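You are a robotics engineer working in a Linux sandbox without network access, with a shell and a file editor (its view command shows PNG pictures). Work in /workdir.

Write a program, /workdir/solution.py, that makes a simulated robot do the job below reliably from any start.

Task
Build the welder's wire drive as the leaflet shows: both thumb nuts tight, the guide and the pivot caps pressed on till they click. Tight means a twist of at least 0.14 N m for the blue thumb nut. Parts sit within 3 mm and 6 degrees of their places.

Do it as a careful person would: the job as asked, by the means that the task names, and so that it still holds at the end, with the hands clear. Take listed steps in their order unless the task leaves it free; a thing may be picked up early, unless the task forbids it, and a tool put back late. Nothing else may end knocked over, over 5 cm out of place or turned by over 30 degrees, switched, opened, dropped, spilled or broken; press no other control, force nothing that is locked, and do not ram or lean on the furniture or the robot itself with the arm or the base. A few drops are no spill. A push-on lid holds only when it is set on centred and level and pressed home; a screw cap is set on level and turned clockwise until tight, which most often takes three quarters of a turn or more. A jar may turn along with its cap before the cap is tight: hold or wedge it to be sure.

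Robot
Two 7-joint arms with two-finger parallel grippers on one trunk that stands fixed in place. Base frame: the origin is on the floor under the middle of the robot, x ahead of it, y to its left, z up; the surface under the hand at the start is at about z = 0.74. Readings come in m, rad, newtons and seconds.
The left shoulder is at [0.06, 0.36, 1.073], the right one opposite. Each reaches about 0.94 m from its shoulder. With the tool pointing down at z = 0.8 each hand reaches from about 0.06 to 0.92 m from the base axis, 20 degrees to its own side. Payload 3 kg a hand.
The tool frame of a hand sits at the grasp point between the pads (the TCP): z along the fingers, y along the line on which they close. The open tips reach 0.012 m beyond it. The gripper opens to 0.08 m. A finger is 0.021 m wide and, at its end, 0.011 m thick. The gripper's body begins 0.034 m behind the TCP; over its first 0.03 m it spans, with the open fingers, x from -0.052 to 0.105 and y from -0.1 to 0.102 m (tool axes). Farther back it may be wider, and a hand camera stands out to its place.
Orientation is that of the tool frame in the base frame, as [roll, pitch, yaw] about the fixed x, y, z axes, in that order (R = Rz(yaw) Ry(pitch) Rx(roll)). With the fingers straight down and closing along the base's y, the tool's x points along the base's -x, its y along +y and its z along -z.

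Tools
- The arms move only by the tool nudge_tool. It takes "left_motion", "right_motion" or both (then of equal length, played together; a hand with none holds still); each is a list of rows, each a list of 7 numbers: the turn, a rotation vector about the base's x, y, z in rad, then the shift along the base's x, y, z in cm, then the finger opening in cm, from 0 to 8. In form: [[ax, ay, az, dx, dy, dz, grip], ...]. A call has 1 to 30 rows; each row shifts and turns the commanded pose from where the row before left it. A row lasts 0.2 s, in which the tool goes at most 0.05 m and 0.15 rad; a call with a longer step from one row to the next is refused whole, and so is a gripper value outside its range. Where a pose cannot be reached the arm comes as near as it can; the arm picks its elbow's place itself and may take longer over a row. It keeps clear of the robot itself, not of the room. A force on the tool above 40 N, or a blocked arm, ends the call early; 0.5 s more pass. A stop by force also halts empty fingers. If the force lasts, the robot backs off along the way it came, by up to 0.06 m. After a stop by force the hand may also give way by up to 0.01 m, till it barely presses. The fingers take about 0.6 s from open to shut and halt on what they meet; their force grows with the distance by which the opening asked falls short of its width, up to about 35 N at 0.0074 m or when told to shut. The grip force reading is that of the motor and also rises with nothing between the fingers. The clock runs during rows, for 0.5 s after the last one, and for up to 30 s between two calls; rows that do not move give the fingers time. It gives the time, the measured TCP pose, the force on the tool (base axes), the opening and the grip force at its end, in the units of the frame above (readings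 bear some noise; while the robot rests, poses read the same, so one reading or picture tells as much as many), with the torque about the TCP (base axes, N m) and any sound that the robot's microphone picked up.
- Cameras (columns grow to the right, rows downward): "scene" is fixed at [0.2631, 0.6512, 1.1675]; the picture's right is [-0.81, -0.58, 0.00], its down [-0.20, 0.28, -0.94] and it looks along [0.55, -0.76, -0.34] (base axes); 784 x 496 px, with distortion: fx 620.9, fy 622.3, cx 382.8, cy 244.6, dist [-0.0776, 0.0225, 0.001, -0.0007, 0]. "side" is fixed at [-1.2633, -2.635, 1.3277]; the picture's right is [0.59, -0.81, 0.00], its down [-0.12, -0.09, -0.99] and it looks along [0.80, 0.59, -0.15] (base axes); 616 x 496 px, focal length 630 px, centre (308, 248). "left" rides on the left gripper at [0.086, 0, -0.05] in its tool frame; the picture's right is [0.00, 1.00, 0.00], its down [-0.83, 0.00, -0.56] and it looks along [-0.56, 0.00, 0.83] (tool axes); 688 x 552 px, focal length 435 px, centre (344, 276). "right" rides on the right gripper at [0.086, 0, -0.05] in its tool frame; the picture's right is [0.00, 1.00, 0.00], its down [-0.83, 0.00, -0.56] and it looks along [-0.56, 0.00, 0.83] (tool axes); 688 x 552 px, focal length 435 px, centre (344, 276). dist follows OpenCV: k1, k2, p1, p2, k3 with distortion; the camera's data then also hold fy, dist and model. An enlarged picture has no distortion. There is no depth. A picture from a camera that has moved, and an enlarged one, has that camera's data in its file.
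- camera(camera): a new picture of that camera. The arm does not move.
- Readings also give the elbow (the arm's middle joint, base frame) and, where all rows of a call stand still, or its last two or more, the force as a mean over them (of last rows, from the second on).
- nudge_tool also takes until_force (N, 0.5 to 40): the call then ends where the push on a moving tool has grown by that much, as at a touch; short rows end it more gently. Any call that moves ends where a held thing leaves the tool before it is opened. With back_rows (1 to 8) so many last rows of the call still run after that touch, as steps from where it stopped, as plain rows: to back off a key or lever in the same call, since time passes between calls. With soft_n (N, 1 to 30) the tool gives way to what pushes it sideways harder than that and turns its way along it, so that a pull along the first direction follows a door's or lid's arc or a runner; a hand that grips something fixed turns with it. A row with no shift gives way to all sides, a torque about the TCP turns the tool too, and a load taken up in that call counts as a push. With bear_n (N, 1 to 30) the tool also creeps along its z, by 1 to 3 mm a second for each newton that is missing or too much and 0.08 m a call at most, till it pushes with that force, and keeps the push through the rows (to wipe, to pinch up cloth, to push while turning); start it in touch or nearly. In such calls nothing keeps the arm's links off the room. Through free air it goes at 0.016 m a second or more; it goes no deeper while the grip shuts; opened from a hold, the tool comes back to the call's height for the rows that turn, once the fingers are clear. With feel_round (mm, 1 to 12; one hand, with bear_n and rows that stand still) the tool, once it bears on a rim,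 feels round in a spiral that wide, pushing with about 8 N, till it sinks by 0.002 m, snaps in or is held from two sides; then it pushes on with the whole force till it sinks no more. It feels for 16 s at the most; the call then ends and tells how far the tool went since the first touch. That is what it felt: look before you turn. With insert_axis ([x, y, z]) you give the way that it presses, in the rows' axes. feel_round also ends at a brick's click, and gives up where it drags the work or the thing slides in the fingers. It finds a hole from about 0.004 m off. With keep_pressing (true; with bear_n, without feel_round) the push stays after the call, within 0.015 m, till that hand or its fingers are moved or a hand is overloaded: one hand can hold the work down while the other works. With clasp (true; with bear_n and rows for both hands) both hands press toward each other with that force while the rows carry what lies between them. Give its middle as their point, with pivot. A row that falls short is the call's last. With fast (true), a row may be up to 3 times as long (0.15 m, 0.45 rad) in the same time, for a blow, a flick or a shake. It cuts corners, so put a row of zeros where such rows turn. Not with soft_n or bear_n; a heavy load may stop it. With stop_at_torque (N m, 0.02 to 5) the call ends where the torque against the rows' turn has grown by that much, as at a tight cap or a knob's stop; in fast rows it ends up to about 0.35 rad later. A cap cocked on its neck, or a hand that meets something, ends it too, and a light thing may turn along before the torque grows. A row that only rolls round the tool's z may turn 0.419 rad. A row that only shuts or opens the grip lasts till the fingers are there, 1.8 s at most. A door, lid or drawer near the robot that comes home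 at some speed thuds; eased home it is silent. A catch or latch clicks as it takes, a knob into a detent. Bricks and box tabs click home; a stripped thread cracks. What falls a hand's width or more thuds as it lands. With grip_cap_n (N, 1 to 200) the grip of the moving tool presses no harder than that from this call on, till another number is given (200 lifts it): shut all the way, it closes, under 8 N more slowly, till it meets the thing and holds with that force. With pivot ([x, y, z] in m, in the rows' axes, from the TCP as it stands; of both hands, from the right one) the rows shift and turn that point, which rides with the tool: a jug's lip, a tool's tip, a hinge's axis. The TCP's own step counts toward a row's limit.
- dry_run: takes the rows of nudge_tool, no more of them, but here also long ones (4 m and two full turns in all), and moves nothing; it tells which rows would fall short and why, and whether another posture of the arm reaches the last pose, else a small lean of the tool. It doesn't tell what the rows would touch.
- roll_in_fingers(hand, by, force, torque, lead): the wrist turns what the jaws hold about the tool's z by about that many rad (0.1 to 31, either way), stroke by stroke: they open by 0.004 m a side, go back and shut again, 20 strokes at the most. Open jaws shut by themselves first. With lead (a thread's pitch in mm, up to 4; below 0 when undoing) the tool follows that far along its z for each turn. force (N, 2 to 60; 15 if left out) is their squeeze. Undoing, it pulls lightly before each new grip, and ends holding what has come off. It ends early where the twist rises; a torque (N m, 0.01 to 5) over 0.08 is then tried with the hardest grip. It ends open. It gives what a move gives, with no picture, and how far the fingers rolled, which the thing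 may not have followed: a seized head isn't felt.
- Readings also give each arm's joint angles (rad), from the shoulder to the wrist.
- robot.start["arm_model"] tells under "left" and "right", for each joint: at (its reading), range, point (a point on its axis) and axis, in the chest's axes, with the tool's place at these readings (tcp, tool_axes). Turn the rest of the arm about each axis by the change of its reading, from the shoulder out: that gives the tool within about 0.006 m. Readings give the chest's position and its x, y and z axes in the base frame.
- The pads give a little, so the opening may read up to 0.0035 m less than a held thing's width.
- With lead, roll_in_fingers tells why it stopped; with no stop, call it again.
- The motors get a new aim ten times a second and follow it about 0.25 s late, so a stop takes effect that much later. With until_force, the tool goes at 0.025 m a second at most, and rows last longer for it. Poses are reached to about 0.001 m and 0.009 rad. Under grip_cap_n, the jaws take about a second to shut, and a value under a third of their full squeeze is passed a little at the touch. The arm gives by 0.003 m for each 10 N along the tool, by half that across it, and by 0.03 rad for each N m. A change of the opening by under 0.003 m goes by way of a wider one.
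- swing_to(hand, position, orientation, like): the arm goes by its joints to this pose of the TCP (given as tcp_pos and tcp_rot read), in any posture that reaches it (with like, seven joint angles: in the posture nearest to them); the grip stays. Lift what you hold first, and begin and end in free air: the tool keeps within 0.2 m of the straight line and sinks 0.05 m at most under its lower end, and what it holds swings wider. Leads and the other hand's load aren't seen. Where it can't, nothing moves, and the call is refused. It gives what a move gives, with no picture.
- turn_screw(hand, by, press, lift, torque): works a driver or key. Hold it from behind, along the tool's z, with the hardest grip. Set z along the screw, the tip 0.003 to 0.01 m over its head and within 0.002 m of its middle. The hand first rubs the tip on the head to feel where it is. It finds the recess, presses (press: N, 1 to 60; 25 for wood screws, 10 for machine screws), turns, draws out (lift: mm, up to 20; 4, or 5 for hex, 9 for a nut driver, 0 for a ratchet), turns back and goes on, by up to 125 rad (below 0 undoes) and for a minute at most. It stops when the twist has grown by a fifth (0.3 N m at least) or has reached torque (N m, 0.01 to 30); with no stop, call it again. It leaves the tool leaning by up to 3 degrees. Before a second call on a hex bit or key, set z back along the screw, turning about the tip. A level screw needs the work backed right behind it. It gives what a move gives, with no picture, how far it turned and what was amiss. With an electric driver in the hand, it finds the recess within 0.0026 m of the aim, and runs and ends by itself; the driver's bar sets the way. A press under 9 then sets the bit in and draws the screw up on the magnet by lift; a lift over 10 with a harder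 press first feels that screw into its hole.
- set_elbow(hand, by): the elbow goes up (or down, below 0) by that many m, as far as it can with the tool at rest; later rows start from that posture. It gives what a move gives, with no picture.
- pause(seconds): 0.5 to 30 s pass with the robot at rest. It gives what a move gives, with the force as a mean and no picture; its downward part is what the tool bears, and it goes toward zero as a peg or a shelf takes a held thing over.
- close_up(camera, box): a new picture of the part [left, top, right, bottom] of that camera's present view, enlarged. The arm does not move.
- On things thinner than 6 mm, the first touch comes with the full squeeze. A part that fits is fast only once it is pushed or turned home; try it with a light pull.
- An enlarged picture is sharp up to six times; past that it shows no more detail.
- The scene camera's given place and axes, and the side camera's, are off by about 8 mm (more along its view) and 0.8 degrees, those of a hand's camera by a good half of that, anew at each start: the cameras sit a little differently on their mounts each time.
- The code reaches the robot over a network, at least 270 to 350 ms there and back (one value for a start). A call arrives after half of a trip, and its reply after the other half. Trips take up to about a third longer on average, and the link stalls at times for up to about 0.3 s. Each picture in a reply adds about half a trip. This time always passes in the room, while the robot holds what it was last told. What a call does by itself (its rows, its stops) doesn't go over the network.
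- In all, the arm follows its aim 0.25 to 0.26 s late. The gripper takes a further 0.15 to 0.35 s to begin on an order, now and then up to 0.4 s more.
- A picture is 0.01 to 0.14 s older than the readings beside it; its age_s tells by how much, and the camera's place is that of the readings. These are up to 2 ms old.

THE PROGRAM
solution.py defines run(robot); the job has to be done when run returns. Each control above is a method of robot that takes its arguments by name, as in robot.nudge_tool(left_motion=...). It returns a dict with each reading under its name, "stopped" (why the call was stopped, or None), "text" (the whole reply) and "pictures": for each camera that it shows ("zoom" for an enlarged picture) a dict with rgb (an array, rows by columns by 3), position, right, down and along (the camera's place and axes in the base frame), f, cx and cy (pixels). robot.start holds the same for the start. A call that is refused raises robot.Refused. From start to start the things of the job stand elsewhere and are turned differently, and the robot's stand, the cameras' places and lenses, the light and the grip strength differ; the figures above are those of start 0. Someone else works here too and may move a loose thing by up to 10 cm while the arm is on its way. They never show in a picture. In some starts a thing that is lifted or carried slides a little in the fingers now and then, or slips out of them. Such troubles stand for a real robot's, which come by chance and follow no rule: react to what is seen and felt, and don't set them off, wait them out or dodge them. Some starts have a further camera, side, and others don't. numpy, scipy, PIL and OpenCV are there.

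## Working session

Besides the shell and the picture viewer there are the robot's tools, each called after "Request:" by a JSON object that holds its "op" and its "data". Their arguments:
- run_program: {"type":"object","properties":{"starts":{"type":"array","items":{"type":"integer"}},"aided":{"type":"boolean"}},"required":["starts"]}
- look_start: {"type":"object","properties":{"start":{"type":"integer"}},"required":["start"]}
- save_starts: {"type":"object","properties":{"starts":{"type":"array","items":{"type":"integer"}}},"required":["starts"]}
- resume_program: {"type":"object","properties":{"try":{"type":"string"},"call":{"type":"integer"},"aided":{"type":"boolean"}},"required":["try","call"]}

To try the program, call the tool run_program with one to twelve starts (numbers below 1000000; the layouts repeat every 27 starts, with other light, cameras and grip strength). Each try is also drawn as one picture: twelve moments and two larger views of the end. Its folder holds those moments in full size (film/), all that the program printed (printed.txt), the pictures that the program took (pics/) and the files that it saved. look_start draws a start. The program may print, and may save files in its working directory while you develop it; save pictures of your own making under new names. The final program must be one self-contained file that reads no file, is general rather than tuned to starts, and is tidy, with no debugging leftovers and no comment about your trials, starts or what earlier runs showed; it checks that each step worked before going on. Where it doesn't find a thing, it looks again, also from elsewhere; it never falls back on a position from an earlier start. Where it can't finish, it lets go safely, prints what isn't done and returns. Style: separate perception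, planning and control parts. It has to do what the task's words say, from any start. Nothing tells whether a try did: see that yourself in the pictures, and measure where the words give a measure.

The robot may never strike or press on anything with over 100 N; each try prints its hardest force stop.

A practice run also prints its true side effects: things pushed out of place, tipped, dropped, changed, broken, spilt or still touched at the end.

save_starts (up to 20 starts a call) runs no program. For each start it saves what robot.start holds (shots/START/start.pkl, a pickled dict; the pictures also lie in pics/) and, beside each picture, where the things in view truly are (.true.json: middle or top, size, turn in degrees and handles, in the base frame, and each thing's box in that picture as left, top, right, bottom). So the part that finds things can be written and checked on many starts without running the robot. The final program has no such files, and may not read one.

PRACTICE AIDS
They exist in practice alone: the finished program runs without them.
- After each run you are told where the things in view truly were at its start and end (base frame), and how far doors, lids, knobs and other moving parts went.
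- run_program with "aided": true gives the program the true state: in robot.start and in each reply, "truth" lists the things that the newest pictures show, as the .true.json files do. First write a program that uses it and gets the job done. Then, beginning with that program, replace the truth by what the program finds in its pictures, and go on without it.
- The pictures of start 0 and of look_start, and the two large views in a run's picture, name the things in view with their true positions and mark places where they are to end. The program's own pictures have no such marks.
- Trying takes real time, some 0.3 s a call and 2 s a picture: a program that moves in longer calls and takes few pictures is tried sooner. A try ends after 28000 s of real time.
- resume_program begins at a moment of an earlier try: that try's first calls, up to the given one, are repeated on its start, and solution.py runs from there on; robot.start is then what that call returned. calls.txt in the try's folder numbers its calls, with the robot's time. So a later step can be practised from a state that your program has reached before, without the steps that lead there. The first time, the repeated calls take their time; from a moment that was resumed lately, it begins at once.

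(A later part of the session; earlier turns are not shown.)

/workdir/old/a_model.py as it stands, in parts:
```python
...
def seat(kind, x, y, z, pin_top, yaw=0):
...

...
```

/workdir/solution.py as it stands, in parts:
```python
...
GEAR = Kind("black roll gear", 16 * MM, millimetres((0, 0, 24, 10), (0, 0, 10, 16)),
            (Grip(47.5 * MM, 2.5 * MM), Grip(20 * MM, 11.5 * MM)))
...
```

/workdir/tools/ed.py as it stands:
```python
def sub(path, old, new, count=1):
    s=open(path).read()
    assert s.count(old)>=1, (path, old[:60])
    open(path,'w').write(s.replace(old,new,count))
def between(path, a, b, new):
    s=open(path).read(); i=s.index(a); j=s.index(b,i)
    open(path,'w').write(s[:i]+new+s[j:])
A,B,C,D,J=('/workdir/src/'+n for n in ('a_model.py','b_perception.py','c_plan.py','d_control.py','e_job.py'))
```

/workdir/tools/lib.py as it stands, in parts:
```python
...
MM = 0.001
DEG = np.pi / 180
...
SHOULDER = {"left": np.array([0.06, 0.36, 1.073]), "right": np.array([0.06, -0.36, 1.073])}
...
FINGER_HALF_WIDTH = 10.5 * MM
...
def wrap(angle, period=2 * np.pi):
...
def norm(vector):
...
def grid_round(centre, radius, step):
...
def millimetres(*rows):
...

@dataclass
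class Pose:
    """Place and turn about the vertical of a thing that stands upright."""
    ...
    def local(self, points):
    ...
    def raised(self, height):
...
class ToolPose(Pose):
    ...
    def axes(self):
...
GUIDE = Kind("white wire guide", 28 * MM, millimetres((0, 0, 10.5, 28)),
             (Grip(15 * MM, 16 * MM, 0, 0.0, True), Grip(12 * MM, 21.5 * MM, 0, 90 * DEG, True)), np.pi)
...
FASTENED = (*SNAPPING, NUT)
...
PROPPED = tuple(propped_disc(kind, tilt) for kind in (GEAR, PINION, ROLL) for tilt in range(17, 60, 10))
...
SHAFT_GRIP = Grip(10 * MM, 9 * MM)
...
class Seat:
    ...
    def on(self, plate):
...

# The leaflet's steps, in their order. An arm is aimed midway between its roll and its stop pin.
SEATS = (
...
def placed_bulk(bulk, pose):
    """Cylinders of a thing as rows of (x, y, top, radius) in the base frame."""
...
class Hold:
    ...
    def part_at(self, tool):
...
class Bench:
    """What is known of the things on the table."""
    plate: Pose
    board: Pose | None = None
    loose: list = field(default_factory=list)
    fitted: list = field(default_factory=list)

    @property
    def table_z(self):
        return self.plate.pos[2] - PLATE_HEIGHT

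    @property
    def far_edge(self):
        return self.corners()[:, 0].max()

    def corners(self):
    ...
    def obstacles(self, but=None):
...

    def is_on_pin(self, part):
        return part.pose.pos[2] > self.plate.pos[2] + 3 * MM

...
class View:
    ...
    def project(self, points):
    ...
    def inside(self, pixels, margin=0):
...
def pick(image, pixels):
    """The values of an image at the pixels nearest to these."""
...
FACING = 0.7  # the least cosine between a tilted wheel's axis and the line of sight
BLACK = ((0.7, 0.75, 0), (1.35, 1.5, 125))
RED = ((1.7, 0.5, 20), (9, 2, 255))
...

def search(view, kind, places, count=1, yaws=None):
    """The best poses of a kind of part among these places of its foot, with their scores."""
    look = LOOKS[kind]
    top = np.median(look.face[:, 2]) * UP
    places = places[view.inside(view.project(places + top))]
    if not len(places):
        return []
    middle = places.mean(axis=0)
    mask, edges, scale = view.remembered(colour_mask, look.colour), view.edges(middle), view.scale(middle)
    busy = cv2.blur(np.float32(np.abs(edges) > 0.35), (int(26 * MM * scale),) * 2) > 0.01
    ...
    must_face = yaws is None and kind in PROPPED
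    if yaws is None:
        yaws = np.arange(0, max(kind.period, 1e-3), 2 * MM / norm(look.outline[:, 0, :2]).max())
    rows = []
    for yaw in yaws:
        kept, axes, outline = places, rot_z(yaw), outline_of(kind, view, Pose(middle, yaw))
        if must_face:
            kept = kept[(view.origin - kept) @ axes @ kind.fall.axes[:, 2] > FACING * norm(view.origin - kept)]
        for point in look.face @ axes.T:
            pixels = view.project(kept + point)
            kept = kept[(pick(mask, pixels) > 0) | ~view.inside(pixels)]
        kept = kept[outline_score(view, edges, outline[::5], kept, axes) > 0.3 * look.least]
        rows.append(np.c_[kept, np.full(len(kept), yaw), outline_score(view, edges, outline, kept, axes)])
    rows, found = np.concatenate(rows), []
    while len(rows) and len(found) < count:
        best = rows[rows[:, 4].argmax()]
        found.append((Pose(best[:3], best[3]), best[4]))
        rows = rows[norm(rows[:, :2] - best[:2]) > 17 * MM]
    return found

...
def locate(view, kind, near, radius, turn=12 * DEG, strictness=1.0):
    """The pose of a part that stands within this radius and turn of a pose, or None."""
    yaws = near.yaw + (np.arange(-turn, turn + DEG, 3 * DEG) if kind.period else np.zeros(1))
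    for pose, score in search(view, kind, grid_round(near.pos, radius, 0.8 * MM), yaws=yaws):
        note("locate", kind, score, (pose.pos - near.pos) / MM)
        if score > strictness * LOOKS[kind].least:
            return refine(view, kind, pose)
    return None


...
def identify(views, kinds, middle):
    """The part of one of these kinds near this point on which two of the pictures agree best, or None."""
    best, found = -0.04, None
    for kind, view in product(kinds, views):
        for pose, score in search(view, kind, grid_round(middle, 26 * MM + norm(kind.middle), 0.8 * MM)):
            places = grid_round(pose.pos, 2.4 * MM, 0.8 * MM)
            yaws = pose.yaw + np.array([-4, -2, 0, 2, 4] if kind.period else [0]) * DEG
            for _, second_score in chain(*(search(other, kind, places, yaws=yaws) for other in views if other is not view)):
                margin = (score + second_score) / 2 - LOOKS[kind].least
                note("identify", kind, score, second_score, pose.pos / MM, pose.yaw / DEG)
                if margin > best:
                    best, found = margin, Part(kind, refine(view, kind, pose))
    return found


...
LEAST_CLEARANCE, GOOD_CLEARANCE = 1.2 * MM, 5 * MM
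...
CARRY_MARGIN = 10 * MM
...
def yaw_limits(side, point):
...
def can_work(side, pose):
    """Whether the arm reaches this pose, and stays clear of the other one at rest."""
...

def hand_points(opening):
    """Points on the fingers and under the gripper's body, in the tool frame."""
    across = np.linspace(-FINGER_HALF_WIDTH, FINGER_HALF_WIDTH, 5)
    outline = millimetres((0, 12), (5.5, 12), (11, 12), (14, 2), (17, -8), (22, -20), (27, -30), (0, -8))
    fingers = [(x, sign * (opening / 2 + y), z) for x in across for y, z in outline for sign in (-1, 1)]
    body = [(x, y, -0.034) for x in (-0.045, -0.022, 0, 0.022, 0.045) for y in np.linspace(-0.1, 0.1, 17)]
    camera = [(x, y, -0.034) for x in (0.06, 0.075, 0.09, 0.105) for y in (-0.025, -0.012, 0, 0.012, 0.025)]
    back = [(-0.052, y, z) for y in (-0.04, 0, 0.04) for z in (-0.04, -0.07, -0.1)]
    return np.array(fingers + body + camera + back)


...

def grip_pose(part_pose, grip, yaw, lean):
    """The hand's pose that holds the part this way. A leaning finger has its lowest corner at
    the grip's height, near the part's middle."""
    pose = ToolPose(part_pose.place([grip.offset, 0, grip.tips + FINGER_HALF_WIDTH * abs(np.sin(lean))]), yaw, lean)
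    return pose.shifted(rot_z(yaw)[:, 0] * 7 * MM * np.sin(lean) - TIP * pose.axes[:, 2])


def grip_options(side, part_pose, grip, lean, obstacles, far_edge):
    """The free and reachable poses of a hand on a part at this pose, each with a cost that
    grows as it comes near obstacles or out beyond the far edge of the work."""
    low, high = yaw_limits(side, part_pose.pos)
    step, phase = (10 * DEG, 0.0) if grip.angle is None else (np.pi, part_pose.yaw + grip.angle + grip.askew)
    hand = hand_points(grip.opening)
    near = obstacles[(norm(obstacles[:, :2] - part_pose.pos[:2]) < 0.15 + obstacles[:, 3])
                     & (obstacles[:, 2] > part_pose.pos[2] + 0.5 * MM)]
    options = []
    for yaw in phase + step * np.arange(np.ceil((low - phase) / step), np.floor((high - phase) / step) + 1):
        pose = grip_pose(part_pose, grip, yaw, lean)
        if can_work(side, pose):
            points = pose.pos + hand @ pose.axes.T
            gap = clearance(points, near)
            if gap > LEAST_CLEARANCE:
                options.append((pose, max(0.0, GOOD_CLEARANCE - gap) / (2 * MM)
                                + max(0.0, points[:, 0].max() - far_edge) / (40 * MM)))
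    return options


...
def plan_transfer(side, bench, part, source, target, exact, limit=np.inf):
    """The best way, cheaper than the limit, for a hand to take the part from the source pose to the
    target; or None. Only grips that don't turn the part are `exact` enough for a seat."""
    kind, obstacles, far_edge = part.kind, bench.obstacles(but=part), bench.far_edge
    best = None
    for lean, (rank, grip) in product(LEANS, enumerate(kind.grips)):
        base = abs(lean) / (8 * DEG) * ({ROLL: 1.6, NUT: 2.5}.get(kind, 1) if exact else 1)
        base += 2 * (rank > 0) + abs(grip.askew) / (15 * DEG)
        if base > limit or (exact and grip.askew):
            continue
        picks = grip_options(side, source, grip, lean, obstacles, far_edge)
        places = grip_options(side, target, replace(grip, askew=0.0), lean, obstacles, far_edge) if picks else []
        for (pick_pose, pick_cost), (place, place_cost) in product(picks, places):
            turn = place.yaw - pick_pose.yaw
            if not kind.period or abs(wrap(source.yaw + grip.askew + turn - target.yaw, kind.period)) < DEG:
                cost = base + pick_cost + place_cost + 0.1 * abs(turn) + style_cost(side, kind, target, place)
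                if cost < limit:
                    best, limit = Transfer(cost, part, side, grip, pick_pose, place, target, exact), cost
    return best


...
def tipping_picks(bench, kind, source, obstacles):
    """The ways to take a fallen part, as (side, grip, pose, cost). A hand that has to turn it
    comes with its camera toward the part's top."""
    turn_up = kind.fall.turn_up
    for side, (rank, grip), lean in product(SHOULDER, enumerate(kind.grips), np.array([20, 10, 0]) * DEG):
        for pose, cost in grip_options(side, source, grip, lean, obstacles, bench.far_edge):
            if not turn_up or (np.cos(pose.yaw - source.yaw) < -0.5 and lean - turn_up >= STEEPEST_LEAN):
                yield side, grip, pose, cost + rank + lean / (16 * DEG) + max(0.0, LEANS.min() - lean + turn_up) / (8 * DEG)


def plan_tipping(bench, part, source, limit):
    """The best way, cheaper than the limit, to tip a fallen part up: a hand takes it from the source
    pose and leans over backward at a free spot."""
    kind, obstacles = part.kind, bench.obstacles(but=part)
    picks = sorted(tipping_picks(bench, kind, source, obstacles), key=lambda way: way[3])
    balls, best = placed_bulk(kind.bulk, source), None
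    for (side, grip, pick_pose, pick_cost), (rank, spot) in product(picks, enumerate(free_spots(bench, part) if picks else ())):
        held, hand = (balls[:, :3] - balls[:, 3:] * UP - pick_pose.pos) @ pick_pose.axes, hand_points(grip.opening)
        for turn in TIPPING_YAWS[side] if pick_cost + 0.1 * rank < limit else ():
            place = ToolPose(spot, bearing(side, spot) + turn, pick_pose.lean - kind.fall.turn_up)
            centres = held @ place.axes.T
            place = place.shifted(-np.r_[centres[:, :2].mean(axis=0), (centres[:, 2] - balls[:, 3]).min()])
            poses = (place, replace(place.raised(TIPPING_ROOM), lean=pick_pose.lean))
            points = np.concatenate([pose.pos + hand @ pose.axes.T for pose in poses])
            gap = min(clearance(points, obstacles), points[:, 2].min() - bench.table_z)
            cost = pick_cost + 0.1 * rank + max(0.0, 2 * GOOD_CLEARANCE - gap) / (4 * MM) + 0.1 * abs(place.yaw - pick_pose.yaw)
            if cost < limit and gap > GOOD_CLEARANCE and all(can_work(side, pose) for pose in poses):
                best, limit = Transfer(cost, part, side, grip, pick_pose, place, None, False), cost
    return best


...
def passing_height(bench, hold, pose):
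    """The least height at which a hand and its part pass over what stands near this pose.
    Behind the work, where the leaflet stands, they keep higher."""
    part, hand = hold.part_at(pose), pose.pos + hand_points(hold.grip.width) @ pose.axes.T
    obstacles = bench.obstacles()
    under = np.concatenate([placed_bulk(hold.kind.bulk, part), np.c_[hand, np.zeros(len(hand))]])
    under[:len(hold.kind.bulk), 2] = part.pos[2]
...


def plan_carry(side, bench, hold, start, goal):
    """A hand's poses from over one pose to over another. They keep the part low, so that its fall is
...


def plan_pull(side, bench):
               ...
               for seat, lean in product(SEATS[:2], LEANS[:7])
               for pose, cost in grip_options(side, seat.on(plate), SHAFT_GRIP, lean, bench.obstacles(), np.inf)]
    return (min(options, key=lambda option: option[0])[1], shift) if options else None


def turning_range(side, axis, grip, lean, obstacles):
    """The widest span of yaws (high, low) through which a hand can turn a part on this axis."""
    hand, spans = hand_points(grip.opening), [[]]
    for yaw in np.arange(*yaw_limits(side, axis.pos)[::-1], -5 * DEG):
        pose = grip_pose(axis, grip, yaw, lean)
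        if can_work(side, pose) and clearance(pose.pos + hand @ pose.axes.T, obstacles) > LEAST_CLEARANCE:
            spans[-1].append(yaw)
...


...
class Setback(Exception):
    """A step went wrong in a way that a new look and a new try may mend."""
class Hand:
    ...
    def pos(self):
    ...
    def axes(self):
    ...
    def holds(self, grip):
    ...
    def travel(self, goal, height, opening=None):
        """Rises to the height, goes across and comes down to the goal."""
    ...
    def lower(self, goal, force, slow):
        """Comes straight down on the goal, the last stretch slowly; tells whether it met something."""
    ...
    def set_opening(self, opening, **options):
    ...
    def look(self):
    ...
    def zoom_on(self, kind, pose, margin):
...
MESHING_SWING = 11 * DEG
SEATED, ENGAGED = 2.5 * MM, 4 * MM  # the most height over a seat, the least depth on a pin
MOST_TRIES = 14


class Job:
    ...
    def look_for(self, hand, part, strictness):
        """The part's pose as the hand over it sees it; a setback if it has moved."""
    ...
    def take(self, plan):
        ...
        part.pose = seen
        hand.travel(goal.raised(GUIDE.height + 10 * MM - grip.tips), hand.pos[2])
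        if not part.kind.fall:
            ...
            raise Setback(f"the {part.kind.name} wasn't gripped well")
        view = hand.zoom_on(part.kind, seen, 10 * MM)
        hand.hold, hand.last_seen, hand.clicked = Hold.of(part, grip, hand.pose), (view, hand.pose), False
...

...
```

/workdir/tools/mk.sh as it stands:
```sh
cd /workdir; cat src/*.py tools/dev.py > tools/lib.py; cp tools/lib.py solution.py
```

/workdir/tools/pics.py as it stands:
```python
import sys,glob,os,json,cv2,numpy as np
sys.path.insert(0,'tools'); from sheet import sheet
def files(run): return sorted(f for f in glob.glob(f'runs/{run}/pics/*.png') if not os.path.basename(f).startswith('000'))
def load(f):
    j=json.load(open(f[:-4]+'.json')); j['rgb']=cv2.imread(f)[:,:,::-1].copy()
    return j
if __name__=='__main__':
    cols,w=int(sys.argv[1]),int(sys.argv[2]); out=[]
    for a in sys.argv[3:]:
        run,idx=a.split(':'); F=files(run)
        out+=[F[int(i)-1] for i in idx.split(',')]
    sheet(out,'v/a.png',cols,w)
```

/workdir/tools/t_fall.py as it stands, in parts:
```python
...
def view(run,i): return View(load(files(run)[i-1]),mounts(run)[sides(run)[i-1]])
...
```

```bash
cd /workdir; python3 - <<'E'
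import sys; sys.path.insert(0,'tools')
from ed import *
between(C,'def hand_points(opening):','def grip_pose(','''def hand_bars(opening):
    """The fingers and the underside of the gripper as bars along the closing line, which is always
    level: rows of (x, y, z, half length) in the tool frame."""
    fingers = [(x, sign * (opening + thickness) / 2, z, thickness / 2)
               for x in np.linspace(-FINGER_HALF_WIDTH, FINGER_HALF_WIDTH, 5) for sign in (-1, 1)
               for z, thickness in millimetres((12, 11), (2, 14), (-8, 17), (-20, 22), (-30, 27))]
    body = [(x, 0, -34, 100 if x <= 45 else 25) for x in range(-45, 106, 5)]
    return np.array([*fingers, *millimetres(*body, *((-52, 0, z, 40) for z in (-40, -70, -100)))])


def bars_beside(pose, bars, obstacles):
    """The level gap between each bar of a hand and each cylinder, and the bars' middles."""
    middles = pose.pos + bars[:, :3] @ pose.axes.T
    across, along, _ = np.abs(pose.local(middles)[:, None] - pose.local(obstacles[:, :3])).transpose(2, 0, 1)
    return np.hypot(across, np.maximum(along - bars[:, 3:], 0.0)) - obstacles[:, 3], middles


def clearance(pose, bars, obstacles):
    """The least gap between a hand and upright cylinders that it comes down on from above.
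    Heights are known better than places, so a gap in height counts for more."""
    beside, middles = bars_beside(pose, bars, obstacles)
    return np.maximum(beside, 2.5 * (middles[:, 2:] - obstacles[:, 2])).min(initial=1.0)


def farthest_x(pose, bars):
    return (pose.pos[0] + bars[:, :3] @ pose.axes[0] + bars[:, 3] * abs(pose.axes[0, 1])).max()


''')
between(C,'def grip_options(','@dataclass\nclass Transfer','''def grip_options(side, bench, obstacles, part_pose, grip, lean):
    """The free and reachable poses of a hand on a part at this pose, each with a cost that grows as it
    comes near obstacles, out beyond the far edge of the work, or close to a pose that has failed."""
    low, high = yaw_limits(side, part_pose.pos)
    step, phase = (10 * DEG, 0.0) if grip.angle is None else (np.pi, part_pose.yaw + grip.angle + grip.askew)
    hand, far_edge = hand_bars(grip.opening), bench.far_edge
    near = obstacles[(norm(obstacles[:, :2] - part_pose.pos[:2]) < 0.15 + obstacles[:, 3])
                     & (obstacles[:, 2] > part_pose.pos[2] + 0.5 * MM)]
    options = []
    for yaw in phase + step * np.arange(np.ceil((low - phase) / step), np.floor((high - phase) / step) + 1):
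        pose = grip_pose(part_pose, grip, yaw, lean)
        if can_work(side, pose) and (gap := clearance(pose, hand, near)) > LEAST_CLEARANCE:
            options.append((pose, max(0.0, GOOD_CLEARANCE - gap) / (2 * MM) + 3 * bench.failures_at(pose)
                            + max(0.0, farthest_x(pose, hand) - far_edge) / (40 * MM)))
    return options


''')
sub(C,'''    kind, obstacles, far_edge = part.kind, bench.obstacles(but=part), bench.far_edge
    best = None
''','''    kind, obstacles, best = part.kind, bench.obstacles(but=part), None
    released = target.raised(SEATED if exact and kind not in FASTENED else 0.0)
''')
sub(C,'''        picks = grip_options(side, source, grip, lean, obstacles, far_edge)
        places = grip_options(side, target, replace(grip, askew=0.0), lean, obstacles, far_edge) if picks else []
''','''        picks = grip_options(side, bench, obstacles, source, grip, lean)
        places = grip_options(side, bench, obstacles, released, replace(grip, askew=0.0), lean) if picks else []
''')
sub(C,'''    turn_up = kind.fall.turn_up
    for side, (rank, grip), lean in product(SHOULDER, enumerate(kind.grips), np.array([20, 10, 0]) * DEG):
        for pose, cost in grip_options(side, source, grip, lean, obstacles, bench.far_edge):
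''','''    turn_up = kind.fall.turn_up
    leans = np.array([20, 10, 0] if turn_up else [20, 10, 0, -10, -20, -30]) * DEG
    for side, (rank, grip), lean in product(SHOULDER, enumerate(kind.grips), leans):
        for pose, cost in grip_options(side, bench, obstacles, source, grip, lean):
''')
sub(C,'cost + rank + lean / (16 * DEG) +','cost + rank + abs(lean) / (16 * DEG) +')
sub(C,'pick_pose.axes, hand_points(grip.opening)','pick_pose.axes, hand_bars(grip.opening)')
sub(C,'''            points = np.concatenate([pose.pos + hand @ pose.axes.T for pose in poses])
            gap = min(clearance(points, obstacles), points[:, 2].min() - bench.table_z)
''','''            gap = min(clearance(pose, hand, np.r_[obstacles, [[*spot[:2], bench.table_z, 1.0]]]) for pose in poses)
''')
between(C,'    part, hand = hold.part_at(pose), pose.pos + hand_points','def plan_carry(','''    part, hand, obstacles = hold.part_at(pose), hand_bars(hold.grip.width), bench.obstacles()
    bulk = placed_bulk(hold.kind.bulk, part)
    beside, middles = bars_beside(pose, hand, obstacles)
    gaps = np.r_[beside, norm(bulk[:, None, :2] - obstacles[:, :2]) - bulk[:, 3:] - obstacles[:, 3]]
    reach = np.r_[middles[:, 0] + hand[:, 3] * abs(pose.axes[0, 1]), bulk[:, 0]]
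    floor = np.maximum(bench.board.pos[2], bench.table_z + 1.5 * np.minimum(reach - bench.far_edge, 0.1))
    tops = np.maximum(((gaps < CARRY_MARGIN) * obstacles[:, 2]).max(axis=1), floor)
    return pose.pos[2] + (tops - np.r_[middles[:, 2], np.full(len(bulk), part.pos[2])]).max() + CARRY_MARGIN


''')
sub(C,'''def farthest_x(pose, bars):
    return (pose.pos[0] + bars[:, :3] @ pose.axes[0] + bars[:, 3] * abs(pose.axes[0, 1])).max()
''','''def bars_ahead(pose, bars):
    """How far ahead of the robot each bar of a hand reaches."""
    return pose.pos[0] + bars[:, :3] @ pose.axes[0] + bars[:, 3] * abs(pose.axes[0, 1])
''')
sub(C,'farthest_x(pose, hand) - far_edge','bars_ahead(pose, hand).max() - far_edge')
sub(C,'reach = np.r_[middles[:, 0] + hand[:, 3] * abs(pose.axes[0, 1]), bulk[:, 0]]','ahead = np.r_[bars_ahead(pose, hand), bulk[:, 0]]')
sub(C,'np.minimum(reach - bench.far_edge','np.minimum(ahead - bench.far_edge')
sub(C,'grip_options(side, seat.on(plate), SHAFT_GRIP, lean, bench.obstacles(), np.inf)','grip_options(side, bench, bench.obstacles(), seat.on(plate), SHAFT_GRIP, lean)')
sub(C,'hand, spans = hand_points(grip.opening)','hand, spans = hand_bars(grip.opening)')
sub(C,'clearance(pose.pos + hand @ pose.axes.T, obstacles)','clearance(pose, hand, obstacles)')
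sub(J,'''SEATED, ENGAGED = 2.5 * MM, 4 * MM  # the most height over a seat, the least depth on a pin
''','')
sub(A,'''# The leaflet's steps,''','''SEATED, ENGAGED = 2.5 * MM, 4 * MM  # the most height over a seat, the least depth on a pin

# The leaflet's steps,''')
sub(A,'''    fitted: list = field(default_factory=list)
''','''    fitted: list = field(default_factory=list)
    failed_picks: list = field(default_factory=list)
''')
sub(A,'''    def is_on_pin(self, part):''','''    def failures_at(self, pose):
        """How often a hand has failed to take a part in about this pose."""
        return sum(norm(pose.pos - other.pos) < 10 * MM and abs(wrap(pose.yaw - other.yaw, np.pi)) < 25 * DEG
                   for other in self.failed_picks)

    def is_on_pin(self, part):''')
between(J,'        hand.travel(goal.raised(GUIDE.height + 10 * MM - grip.tips), hand.pos[2])','        view = hand.zoom_on(part.kind, seen, 10 * MM)','''        self.bench.failed_picks.append(goal)
        if hand.lower(goal.raised(GUIDE.height + 10 * MM - grip.tips), force=5, slow=0):
            self.bench.loose.remove(part)
            raise Setback(f"the hand met something over the {part.kind.name}")
        if not part.kind.fall:
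            self.look_for(hand, part, 0.5)
        self.bench.loose.remove(part)
        if hand.lower(goal, force=5, slow=0) and hand.pos[2] > goal.pos[2] + 3 * MM:
            raise Setback(f"the fingers met something beside the {part.kind.name}")
        hand.set_opening(0.0)
        if not hand.holds(grip):
            hand.set_opening(grip.opening)
            raise Setback(f"the {part.kind.name} wasn't gripped well")
        self.bench.failed_picks.pop()
''')
sub(B,'BLACK = ((0.7, 0.75, 0), (1.35, 1.5, 125))','BLACK = ((0.7, 0.75, 0), (1.35, 1.5, 135))')
sub(B,'''def search(view, kind, places, count=1, yaws=None):
    """The best poses of a kind of part among these places of its foot, with their scores."""''','''def search(view, kind, places, count=1, yaws=None, glints=0):
    """The best poses of a kind of part among these places of its foot, with their scores.
    So many points of its face may have another colour than its own as `glints` allows."""''')
sub(B,'''        for point in look.face @ axes.T:
            pixels = view.project(kept + point)
            kept = kept[(pick(mask, pixels) > 0) | ~view.inside(pixels)]
''','''        misses = np.zeros(len(kept))
        for point in look.face @ axes.T:
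            pixels = view.project(kept + point)
            misses += (pick(mask, pixels) == 0) & view.inside(pixels)
            kept, misses = kept[misses <= glints], misses[misses <= glints]
''')
sub(B,'grid_round(near.pos, radius, 0.8 * MM), yaws=yaws):','grid_round(near.pos, radius, 0.8 * MM), yaws=yaws, glints=1):')
sub(B,'''    best, found = -0.04, None
''','''    best, found = -np.inf, None
''')
sub(B,'search(other, kind, places, yaws=yaws) for','search(other, kind, places, yaws=yaws, glints=1) for')
sub(B,'                if margin > best:\n                    best, found','                if margin > max(best, -0.03 if kind.fall and kind not in PROPPED else 0.06):\n                    best, found')
E
grep -n "hand_points" src/*.py; sh tools/mk.sh;  (time python3 tools/plansim.py 0 1 2 3 4 5 6 7 8 9 10 11 12 13 > /tmp/ps_b0.txt) 2>&1 | grep real & python3 tools/plansim.py 14 15 16 17 18 19 20 21 22 23 24 25 26 > /tmp/ps_b1.txt; wait; cat /tmp/ps_b0.txt /tmp/ps_b1.txt | cut -c1-230
```

```text
real	0m28.484s
0 4s gear l-4, gear r-20T l0, pinion l4, guide r0 l0, roll r0 l0, roll r0 l0, nut r0 l0(295), nut r-4 l0(295), arm r-20w63T l0, arm r-36w15a15T l0, cap r0 l0, cap r0 l0
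1 1s gear l0, gear l0, pinion l0, guide l0, roll l0, roll r0 l0, nut l0(295), nut r0 l0(295), arm r8! l0, arm l12w63 l0, cap l0, cap r0 l0
2 2s gear l0, gear r0 l0, pinion l0, guide r0 l0, roll r0 l0, roll r0 l0, nut r0 l0(295), nut r0 l0(295), arm r0 l0, arm r12! l0, cap l0, cap r0 l0
3 3s gear l0, gear l0, pinion l0, guide l0, roll l4, roll r0 l0, nut l0(295), nut r0 l0(295), arm r8w63! l0, arm l-28w63! l0, cap r0 l0, cap r4 l0
4 3s gear l0, gear l0, pinion l0, guide r12 l0, roll l0, roll r0 l0, nut l0(295), nut l0(295), arm r4w15 l0, arm l-32w63 l0, cap l4, cap r0 l0
5 3s gear l0, gear l4, pinion l0, guide r-24 l0, roll l0, roll l4, nut l0(295), nut l4(295), arm r0 l0, arm r-40w63 l0, cap l0, cap r0 l0
6 1s gear l0, gear l8, pinion l4, guide r0 l0, roll r0 l0, roll r0 l0, nut r0 l0(295), nut r0 l0(295), arm r0 l4, arm r8! l0, cap r0 l4, cap r0 l0
7 2s gear l0, gear l8, pinion l0, guide l8, roll r0 l0, roll r0 l0, nut r0 l0(295), nut r0 l0(295), arm r0 l0, arm r12w63 l0, cap r0 l0, cap r0 l0
8 1s gear l0, gear l-4, pinion l0, guide r12! l0, roll l-4, roll r0 l0, nut l4(295), nut r0 l0(295), arm l4, arm r8! l0, cap r0 l0, cap r0 l0
9 1s gear l0, gear l0, pinion l0, guide l0, roll l0, roll l0, nut l0(295), nut l4(295), arm r0! l0, arm l0! l0, cap l0, cap r0 l0
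10 3s gear l0, gear l0, pinion l0, guide l8, roll r0 l0, roll r0 l0, nut r0 l0(295), nut r-4 l0(295), arm l-16w63 l0, arm r-20w63! l0, cap l0, cap r-20! l0
11 2s gear l0, gear l0, pinion l0, guide l0, roll l0, roll l0, nut l0(295), nut r0 l0(295), arm r4! l0, arm l12w63 l0, cap l4, cap r0 l0
12 2s gear l0, gear l0, pinion l0, guide l0, roll l0, roll l0, nut l0(295), nut r0 l0(295), arm r0 l0, arm l-16w63! l0, cap l8, cap l12
13 1s gear l0, gear l4, pinion r0 l0, guide l4, roll r0 l0, roll r0 l0, nut r0 l0(295), nut r0 l0(295), arm r-4 l0, arm r12w63 l0, cap r0 l0, cap r-16! l0
14 2s gear l0, gear l0, pinion l0, guide r0 l0, roll l0, roll l0, nut l0(295), nut l0(295), arm r0 l0, arm l-32w63! l0, cap l0, cap l4
15 1s gear l0, gear l8, pinion l0, guide r0 l0, roll r0 l0, roll r0 l0, nut r0 l0(295), nut r0 l0(295), arm r0! l0, arm r4! l0, cap r0 l0, cap r0 l0
16 2s gear l0, gear l0, pinion l8, guide l0, roll l0, roll r0 l0, nut l4(230), nut r0 l0(295), arm r12w63 l0, arm l-20w63 l0, cap r0 l0, cap r0 l0
17 1s gear l0, gear l0, pinion l0, guide r0 l0, roll l0, roll r0 l0, nut l4(295), nut r0 l0(295), arm r-20 l0, arm r8w63 l4, cap r0 l0, cap r0 l4
18 2s gear l0, gear l0, pinion l0, guide l8, roll r0 l0, roll r0 l0, nut r0 l0(295), nut r0 l0(295), arm r8! l0, arm r8w63 l0, cap l0, cap r0 l0
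19 2s gear l0, gear l0, pinion l0, guide l0, roll l0, roll l0, nut l0(295), nut l0(295), arm r0! l0, arm l-16w63! l0, cap l0, cap r0 l0
20 3s gear l0, gear l12, pinion l0, guide r8 l0, roll r0 l0, roll r0 l0, nut r0 l0(295), nut r0 l0(295), arm r12 l0, arm r-20w63! l4, cap r0 l0, cap r0 l4
21 1s gear l0, gear l0, pinion l0, guide r0 l0, roll r0 l0, roll r0 l0, nut l0(295), nut r0 l0(295), arm l0, arm r-16w63 l0, cap l0, cap r8 l0
22 4s gear l0, gear l0, pinion l0, guide l0, roll l0, roll r0 l0, nut l4(295), nut r0 l0(295), arm r12w63 l0!, arm r-28w63 l-40w63!, cap r0 l0, cap r0 l8
23 2s gear l0, gear l0, pinion l0, guide r0 l0, roll l0, roll l0, nut l0(295), nut l0(295), arm r8! l0, arm l-16w63! l0, cap l0, cap l12
24 1s gear l0, gear l0, pinion l0, guide l0, roll l0, roll r0 l0, nut l0(295), nut r0 l0(295), arm l4!, arm r8! l0, cap r0 l0, cap r0 l0
25 3s gear l0, gear l0, pinion l0, guide r0 l0, roll r0 l0, roll r0 l0, nut r0 l0(295), nut r0 l0(295), arm r12w63 l0, arm r-32w63 l0, cap l12, cap r0 l0
26 3s gear l0, gear l8, pinion l4, guide r4 l0, roll l0, roll r0 l8, nut l4(295), nut r0 l8!(105), arm r8 l0, arm r-32w63 l-16!, cap l0, cap r0 l12
```

```bash
cd /workdir; python3 - <<'E'
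import sys; sys.path.insert(0,'tools')
from ed import *
sub(C,'''    released = target.raised(SEATED if exact and kind not in FASTENED else 0.0)
''','''    released = target.raised(SEATED if exact and kind is GEAR else 0.0)  # the hand just clears the tall pins
''')
E
sh tools/mk.sh;  python3 tools/plansim.py 0 1 2 3 4 5 6 7 8 9 10 11 12 13 > /tmp/ps_b0.txt & python3 tools/plansim.py 14 15 16 17 18 19 20 21 22 23 24 25 26 > /tmp/ps_b1.txt; wait; cat /tmp/ps_b0.txt /tmp/ps_b1.txt | grep -c NONE; cat /tmp/ps_b0.txt /tmp/ps_b1.txt | sed 's/.*nut [^,]*, arm/arm/' | cut -c1-60 | paste - - ; cat tools/drops.py >> solution.py
```

```text
0
arm r-20w63T l0, arm r-36w15a15T l0, cap r0 l0, cap r0 l0	arm r8! l0, arm l12w63 l0, cap l0, cap r0 l0
arm r0 l0, arm r12! l0, cap l0, cap r0 l0	arm r8w63! l0, arm l-28w63! l0, cap r0 l0, cap r4 l0
arm r4w15 l0, arm l-32w63 l0, cap l4, cap r0 l0	arm r0 l0, arm r-40w63 l0, cap l0, cap r0 l0
arm r0 l8, arm r8! l0, cap r0 l4, cap r0 l0	arm r0 l0, arm r12w63 l0, cap r0 l0, cap r0 l0
arm l8, arm r8! l0, cap r0 l0, cap r0 l0	arm r0! l0, arm l0! l0, cap l0, cap r0 l0
arm l-16w63 l0, arm r-20w63! l0, cap l0, cap r-20! l0	arm r4! l0, arm l12w63 l0, cap l4, cap r0 l0
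arm r0 l0, arm l-16w63! l0, cap l8, cap l12	arm r-4 l0, arm r12w63 l0, cap r0 l0, cap r-16! l0
arm r0 l0, arm l-32w63! l0, cap l0, cap l4	arm r0! l0, arm r4! l0, cap r0 l0, cap r0 l0
arm r12w63 l0, arm l-20w63 l0, cap r0 l0, cap r0 l0	arm r-20 l0, arm r8w63 l8, cap r0 l0, cap r0 l4
arm r8! l0, arm r8w63 l0, cap l0, cap r0 l0	arm r0! l0, arm l-16w63! l0, cap l0, cap r0 l0
arm r12 l0, arm r-20w63! l8, cap r0 l0, cap r0 l4	arm l0, arm r-16w63 l0, cap l0, cap r8 l0
arm r12w63 l0!, arm r-28w63 l-40w63!, cap r0 l0, cap r0 l8	arm r8! l0, arm l-16w63! l0, cap l0, cap l12
arm l4!, arm r8! l0, cap r0 l0, cap r0 l0	arm r12w63 l0, arm r-32w63 l0, cap l12, cap r0 l0
arm r8 l0, arm r-32w63 l-16!, cap l0, cap r0 l12	
```

Request:
{"op": "run_program", "data": {"starts": [253,216,244,252]}}

```text
start 253: the program ran to its end; ended at 628 s after 284 calls; force stops 0; side effects: none; picture: runs/023_start253/film.png
truly, at the start (base frame, m): drive plate middle [0.772, 0.313, 0.787], turned -151.0 degrees; brass pinion middle [0.667, -0.096, 0.77], turned 153.0 degrees; black roll gear middle [0.653, 0.01, 0.768], turned -77.0 degrees; silver feed roll middle [0.688, -0.161, 0.766], turned -77.0 degrees; red pressure arm middle [0.828, 0.042, 0.773], turned -77.0 degrees; black roll gear middle [0.731, 0.028, 0.768], turned -77.0 degrees; silver feed roll middle [0.805, -0.149, 0.766], turned 129.0 degrees; red pressure arm middle [0.853, -0.065, 0.773], turned -77.0 degrees; blue thumb nut middle [0.789, -0.081, 0.77], turned -168.0 degrees; yellow pivot cap middle [0.781, 0.058, 0.767], turned -43.0 degrees; blue thumb nut middle [0.783, -0.025, 0.77], turned -69.0 degrees; yellow pivot cap middle [0.876, -0.129, 0.767], turned 34.0 degrees; white wire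 guide middle [0.735, -0.101, 0.774], turned -5.0 degrees; drive parts board middle [0.755, -0.053, 0.75], turned -77.0 degrees
truly, at the end (base frame, m): drive plate middle [0.771, 0.314, 0.787], turned -151.0 degrees; brass pinion middle [0.741, 0.367, 0.796], turned 153.0 degrees; black roll gear middle [0.727, 0.331, 0.794], turned -70.0 degrees; silver feed roll middle [0.779, 0.36, 0.808], turned -79.0 degrees; red pressure arm middle [0.828, 0.042, 0.773], turned -77.0 degrees; black roll gear middle [0.779, 0.36, 0.794], turned -73.0 degrees; silver feed roll middle [0.727, 0.331, 0.808], turned 129.0 degrees; red pressure arm middle [0.853, -0.065, 0.773], turned -77.0 degrees; blue thumb nut middle [0.811, 0.255, 0.75], turned 143.0 degrees; yellow pivot cap middle [0.781, 0.058, 0.767], turned -43.0 degrees; blue thumb nut middle [0.779, 0.36, 0.824], turned -132.0 degrees; yellow pivot cap middle [0.876, -0.129, 0.767], turned 34.0 degrees; white wire guide middle [0.762, 0.33, 0.806], turned 30.0 degrees
Stopped: no hand can take a blue thumb nut
Not done: blue thumb nut at (30, -8) mm on the plate
Not done: red pressure arm at (-75, 24) mm on the plate
Not done: red pressure arm at (75, 24) mm on the plate
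Not done: yellow pivot cap at (-75, 24) mm on the plate
Not done: yellow pivot cap at (75, 24) mm on the plate

start 216: the program ran to its end; ended at 938 s after 327 calls; force stops 0; side effects: none; picture: runs/023_start216/film.png
truly, at the start (base frame, m): drive plate middle [0.759, 0.191, 0.787], turned 15.0 degrees; brass pinion middle [0.714, -0.11, 0.77], turned 173.0 degrees; black roll gear middle [0.768, -0.007, 0.768], turned 96.0 degrees; silver feed roll middle [0.69, -0.179, 0.766], turned -110.0 degrees; red pressure arm middle [0.906, -0.103, 0.773], turned 160.0 degrees; black roll gear middle [0.848, -0.035, 0.768], turned 145.0 degrees; silver feed roll middle [0.756, -0.202, 0.766], turned -110.0 degrees; red pressure arm middle [0.88, -0.187, 0.773], turned -110.0 degrees; blue thumb nut middle [0.753, -0.072, 0.77], turned -114.0 degrees; yellow pivot cap middle [0.791, -0.17, 0.767], turned 147.0 degrees; blue thumb nut middle [0.83, -0.138, 0.77], turned -110.0 degrees; yellow pivot cap middle [0.839, -0.235, 0.767], turned -74.0 degrees; white wire guide middle [0.803, -0.088, 0.774], turned 19.0 degrees
truly, at the end (base frame, m): drive plate middle [0.759, 0.191, 0.787], turned 15.0 degrees; brass pinion middle [0.714, -0.11, 0.77], turned 173.0 degrees; black roll gear middle [0.74, 0.148, 0.794], turned -152.0 degrees; silver feed roll middle [0.69, -0.179, 0.766], turned -110.0 degrees; red pressure arm middle [0.906, -0.103, 0.773], turned 160.0 degrees; black roll gear middle [0.805, 0.192, 0.81], turned -130.0 degrees; silver feed roll middle [0.756, -0.202, 0.766], turned -110.0 degrees; red pressure arm middle [0.88, -0.187, 0.773], turned -110.0 degrees; blue thumb nut middle [0.753, -0.072, 0.77],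 turned -114.0 degrees; yellow pivot cap middle [0.791, -0.17, 0.767], turned 147.0 degrees; blue thumb nut middle [0.83, -0.138, 0.77], turned -110.0 degrees; yellow pivot cap middle [0.839, -0.235, 0.767], turned -74.0 degrees; white wire guide middle [0.803, -0.088, 0.774], turned 19.0 degrees
Stopped: let fall
Not done: black roll gear at (30, -8) mm on the plate
Not done: brass pinion at (0, -32) mm on the plate
Not done: white wire guide at (0, 11) mm on the plate
Not done: silver feed roll at (-30, -8) mm on the plate
Not done: silver feed roll at (30, -8) mm on the plate
Not done: blue thumb nut at (-30, -8) mm on the plate
Not done: blue thumb nut at (30, -8) mm on the plate
Not done: red pressure arm at (-75, 24) mm on the plate
Not done: red pressure arm at (75, 24) mm on the plate
Not done: yellow pivot cap at (-75, 24) mm on the plate
Not done: yellow pivot cap at (75, 24) mm on the plate

start 244: the program ran to its end; ended at 187 s after 57 calls; force stops 0; side effects: none; picture: runs/023_start244/film.png
truly, at the start (base frame, m): drive plate middle [0.646, 0.218, 0.787], turned 90.0 degrees; brass pinion middle [0.628, -0.066, 0.77], turned -90.0 degrees; black roll gear middle [0.619, 0.033, 0.768], turned 163.0 degrees; silver feed roll middle [0.628, -0.151, 0.766], turned -90.0 degrees; red pressure arm middle [0.809, 0.015, 0.773], turned -90.0 degrees; black roll gear middle [0.712, 0.024, 0.768], turned -90.0 degrees; silver feed roll middle [0.698, -0.151, 0.766], turned -90.0 degrees; red pressure arm middle [0.81, -0.095, 0.773], turned -90.0 degrees; blue thumb nut middle [0.702, -0.033, 0.77], turned 115.0 degrees; yellow pivot cap middle [0.673, -0.097, 0.767], turned -15.0 degrees; blue thumb nut middle [0.761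, -0.16, 0.77], turned -118.0 degrees; yellow pivot cap middle [0.752, -0.117, 0.767], turned 38.0 degrees; white wire guide middle [0.617, -0.021, 0.774], turned -78.0 degrees; drive parts board middle [0.718, -0.061, 0.75], turned -90.0 degrees
truly, at the end (base frame, m): drive plate middle [0.646, 0.218, 0.787], turned 90.0 degrees; brass pinion middle [0.628, -0.066, 0.77], turned -90.0 degrees; black roll gear middle [0.683, 0.188, 0.794], turned 153.0 degrees; silver feed roll middle [0.628, -0.151, 0.766], turned -90.0 degrees; red pressure arm middle [0.809, 0.015, 0.773], turned -90.0 degrees; black roll gear middle [0.706, 0.081, 0.759], turned -90.0 degrees; silver feed roll middle [0.698, -0.151, 0.766], turned -90.0 degrees; red pressure arm middle [0.81, -0.095, 0.773], turned -90.0 degrees; blue thumb nut middle [0.702, -0.033, 0.77], turned 115.0 degrees; yellow pivot cap middle [0.673, -0.097, 0.767], turned -15.0 degrees; blue thumb nut middle [0.761, -0.16, 0.77], turned -118.0 degrees; yellow pivot cap middle [0.752, -0.117, 0.767], turned 38.0 degrees; white wire guide middle [0.617, -0.021, 0.774], turned -78.0 degrees
Stopped: no hand can take a black roll gear
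Not done: black roll gear at (30, -8) mm on the plate
Not done: brass pinion at (0, -32) mm on the plate
Not done: white wire guide at (0, 11) mm on the plate
Not done: silver feed roll at (-30, -8) mm on the plate
Not done: silver feed roll at (30, -8) mm on the plate
Not done: blue thumb nut at (-30, -8) mm on the plate
Not done: blue thumb nut at (30, -8) mm on the plate
Not done: red pressure arm at (-75, 24) mm on the plate
Not done: red pressure arm at (75, 24) mm on the plate
Not done: yellow pivot cap at (-75, 24) mm on the plate
Not done: yellow pivot cap at (75, 24) mm on the plate

start 252: the program ran to its end; ended at 3954 s after 1013 calls; force stops 0; side effects: none; picture: runs/023_start252/film.png
truly, at the start (base frame, m): drive plate middle [0.654, 0.286, 0.787], turned -78.0 degrees; brass pinion middle [0.608, 0.005, 0.77], turned -53.0 degrees; black roll gear middle [0.6, 0.092, 0.768], turned -102.0 degrees; silver feed roll middle [0.624, -0.095, 0.766], turned -87.0 degrees; red pressure arm middle [0.797, 0.081, 0.773], turned -87.0 degrees; black roll gear middle [0.699, 0.084, 0.768], turned -87.0 degrees; silver feed roll middle [0.684, -0.101, 0.766], turned 10.0 degrees; red pressure arm middle [0.799, -0.067, 0.773], turned 96.0 degrees; blue thumb nut middle [0.694, 0.024, 0.77], turned 10.0 degrees; yellow pivot cap middle [0.724, -0.036, 0.767], turned -170.0 degrees; blue thumb nut middle [0.782, 0.005, 0.77], turned -38.0 degrees; yellow pivot cap middle [0.757, -0.098, 0.767], turned -87.0 degrees; white wire guide middle [0.735, 0.035, 0.774], turned -63.0 degrees; drive parts board middle [0.709, -0.001, 0.75], turned -87.0 degrees
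truly, at the end (base frame, m): drive plate middle [0.653, 0.287, 0.787], turned -78.0 degrees; brass pinion middle [0.594, 0.274, 0.796], turned -52.0 degrees; black roll gear middle [0.611, 0.308, 0.794], turned -107.0 degrees; silver feed roll middle [0.613, 0.273, 0.812], turned -58.0 degrees; red pressure arm middle [0.797, 0.081, 0.773], turned -87.0 degrees; black roll gear middle [0.624, 0.249, 0.794], turned -73.0 degrees; silver feed roll middle [0.611, 0.308, 0.812], turned 5.0 degrees; red pressure arm middle [0.799, -0.067, 0.773], turned 96.0 degrees; blue thumb nut middle [0.694, 0.024, 0.77], turned 10.0 degrees; yellow pivot cap middle [0.724, -0.036, 0.767], turned -170.0 degrees; blue thumb nut middle [0.782, 0.005, 0.77], turned -38.0 degrees; yellow pivot cap middle [0.757, -0.098, 0.767], turned -87.0 degrees; white wire guide middle [0.635, 0.283, 0.806], turned -78.0 degrees
Stopped: no hand can take a silver feed roll
Not done: silver feed roll at (30, -8) mm on the plate
Not done: blue thumb nut at (-30, -8) mm on the plate
Not done: blue thumb nut at (30, -8) mm on the plate
Not done: red pressure arm at (-75, 24) mm on the plate
Not done: red pressure arm at (75, 24) mm on the plate
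Not done: yellow pivot cap at (-75, 24) mm on the plate
Not done: yellow pivot cap at (75, 24) mm on the plate
```

```bash
cd /workdir; sh tools/d.sh 023
```

```text
== 023_start216 Stopped: let fall
 L166 gear [782 31 784] pic 20: ex1 movegearF10[783 33 765] movegearF10[652 -28 764] !sn't where it was ex1 fit[646 -25 755] seen-1 OK p45
 L387 gear [798 163 844] pic 61: ex15 NOPLAN END p145
== 023_start244 Stopped: no hand can take a black roll gear
 L143 gear [702 88 824] pic 13: ex1 fit[620 31 775] seen0 OK p24
== 023_start252 Stopped: no hand can take a silver feed roll
 L142 gear [617 121 811] pic 13: ex1 fit[616 116 775] seen-0 OK p24
 L278 guide [689 148 824] pic 41: ex2 move[692 142 772] fit[655 -52 789] seen0 OK p62
 L392 roll [611 306 844] pic 65: ex7 fit[ 685 -100 775] !ed in the fingers ex7 fit[ 683 -101 775] !ate won't go down ex7 fit[ 683 -104 775] !ate won't go down ex7 fit[ 684 -104 775] seen4 seen5 seen4 ! down on its seat ex6 fit[611 307 821] seen4 seen4 seen4 ! down on its seat ex5 fit[611 307 821] seen3 ex5 NOPLAN END p395
== 023_start253 Stopped: no hand can take a blue thumb nut
 L176 gear [655 217 811] pic 20: ex3 fit[655 206 755] seen-0 OK p40
 L469 nut [811 200 815 ] pic 84: ex1 move[782 -27 785] fit[673 -98 784] seen0 OK p101
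```

```bash
cd /workdir; grep -n "^stock\|^PLAN\|^SETBACK\|^DROPTEST" runs/023_start244/notes.txt | cut -c1-330; grep "^identify" runs/023_start244/notes.txt | sort -k3 -n -r | head -5; python3 tools/pics.py 3 440 023_start244:15,16,17
```

```text
129:stock board [718. -62. 760.] n=12 missing [] roll[ 629. -152.  760.] roll[ 699. -152.  760.] nut[ 762. -160.  760.] nut[702. -34. 760.] arm[810.  38. 760.] cap[ 753. -117.  760.] cap[674. -98. 760.] arm[810. -71. 760.] gear[713.  23. 760.] pinion[629. -67. 760.] gear[620.  31. 760.] guide[618. -22. 760.]
130:stock board [719. -62. 760.] n=12 missing [] roll[ 629. -152.  760.] roll[ 699. -152.  760.] nut[ 762. -160.  760.] nut[702. -34. 760.] arm[810.  38. 760.] cap[ 753. -117.  760.] cap[674. -98. 760.] arm[810. -71. 760.] gear[713.  23. 760.] pinion[629. -67. 760.] gear[620.  31. 760.] guide[618. -22. 760.]
131:PLAN gear left cost 0.1 w48 askew 0 seat True lean 0 yaw -90->-90 at [713.  23. 775.] to [682. 188. 786.]  
143:DROPTEST gear [702.26  88.44 824.99] pic 13
144:SETBACK let fall
186:stock board [719. -62. 760.] n=12 missing [] roll[ 629. -152.  760.] roll[ 699. -152.  760.] nut[ 762. -160.  760.] nut[702. -34. 760.] arm[810.  38. 760.] cap[ 753. -117.  760.] cap[674. -98. 760.] arm[810. -71. 760.] pinion[629. -67. 760.] gear[620.  31. 760.] guide[618. -22. 760.] gearF8[704.  79. 740.]
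187:PLAN gear left cost 0.1 w48 askew 0 seat True lean 0 yaw -80->-90 at [620.  31. 775.] to [682. 188. 786.]  
217:PLAN gear None
identify gearF8 0.60 0.53 [704.35  78.24 740.21] 86.22
identify gearF8 0.60 0.43 [704.35  78.24 740.21] 86.22
identify gearF8 0.53 0.58 [704.35  79.04 740.21] 91.97
identify gearF8 0.53 0.46 [704.35  79.04 740.21] 91.97
identify gearF9 0.50 0.17 [709.15  87.84 740.21] 212.66
```

View /workdir/v/a.png

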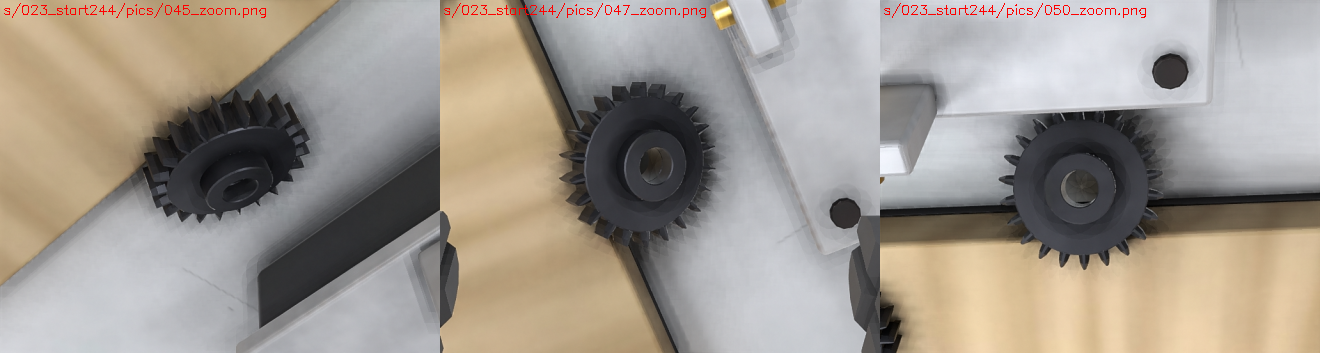

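```bash
cd /workdir; ls runs/023_start244/film runs/023_start244/pics | head -60; cat runs/023_start244/calls.txt | head -30
```

```text
runs/023_start244/film:
00_0s.png
01_13s.png
02_20s.png
03_37s.png
04_43s.png
05_68s.png
06_75s.png
07_91s.png
08_124s.png
09_138s.png
10_147s.png
11_187s.png

runs/023_start244/pics:
000_left.json
000_left.png
000_right.json
000_right.png
000_scene.json
000_scene.png
000_side.json
000_side.png
003_left.json
003_left.png
006_left.json
006_left.png
009_left.json
009_left.png
011_left.json
011_left.png
014_left.json
014_left.png
016_left.json
016_left.png
020_right.json
020_right.png
023_right.json
023_right.png
026_right.json
026_right.png
028_right.json
028_right.png
032_zoom.json
032_zoom.png
035_zoom.json
035_zoom.png
038_zoom.json
038_zoom.png
042_left.json
042_left.png
045_zoom.json
045_zoom.png
047_zoom.json
047_zoom.png
050_zoom.json
050_zoom.png
053_zoom.json
053_zoom.png
055_zoom.json
1 2.6 s nudge_tool
2 4.2 s nudge_tool
3 4.5 s camera
4 8.1 s nudge_tool
5 8.4 s camera
6 13.3 s nudge_tool
7 13.6 s camera
8 16.8 s nudge_tool
9 17.1 s camera
10 20.3 s nudge_tool
11 20.6 s camera
12 22.9 s nudge_tool
13 23.1 s camera
14 29.7 s nudge_tool
15 32.9 s nudge_tool
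16 33.1 s camera
17 37.2 s nudge_tool
18 37.5 s camera
19 43.1 s nudge_tool
20 43.4 s camera
21 47.3 s nudge_tool
22 47.6 s camera
23 59.2 s nudge_tool
24 63.0 s nudge_tool
25 63.2 s close_up
26 67.4 s nudge_tool
27 67.7 s close_up
28 70.3 s nudge_tool
29 72.2 s nudge_tool
30 72.5 s close_up
```

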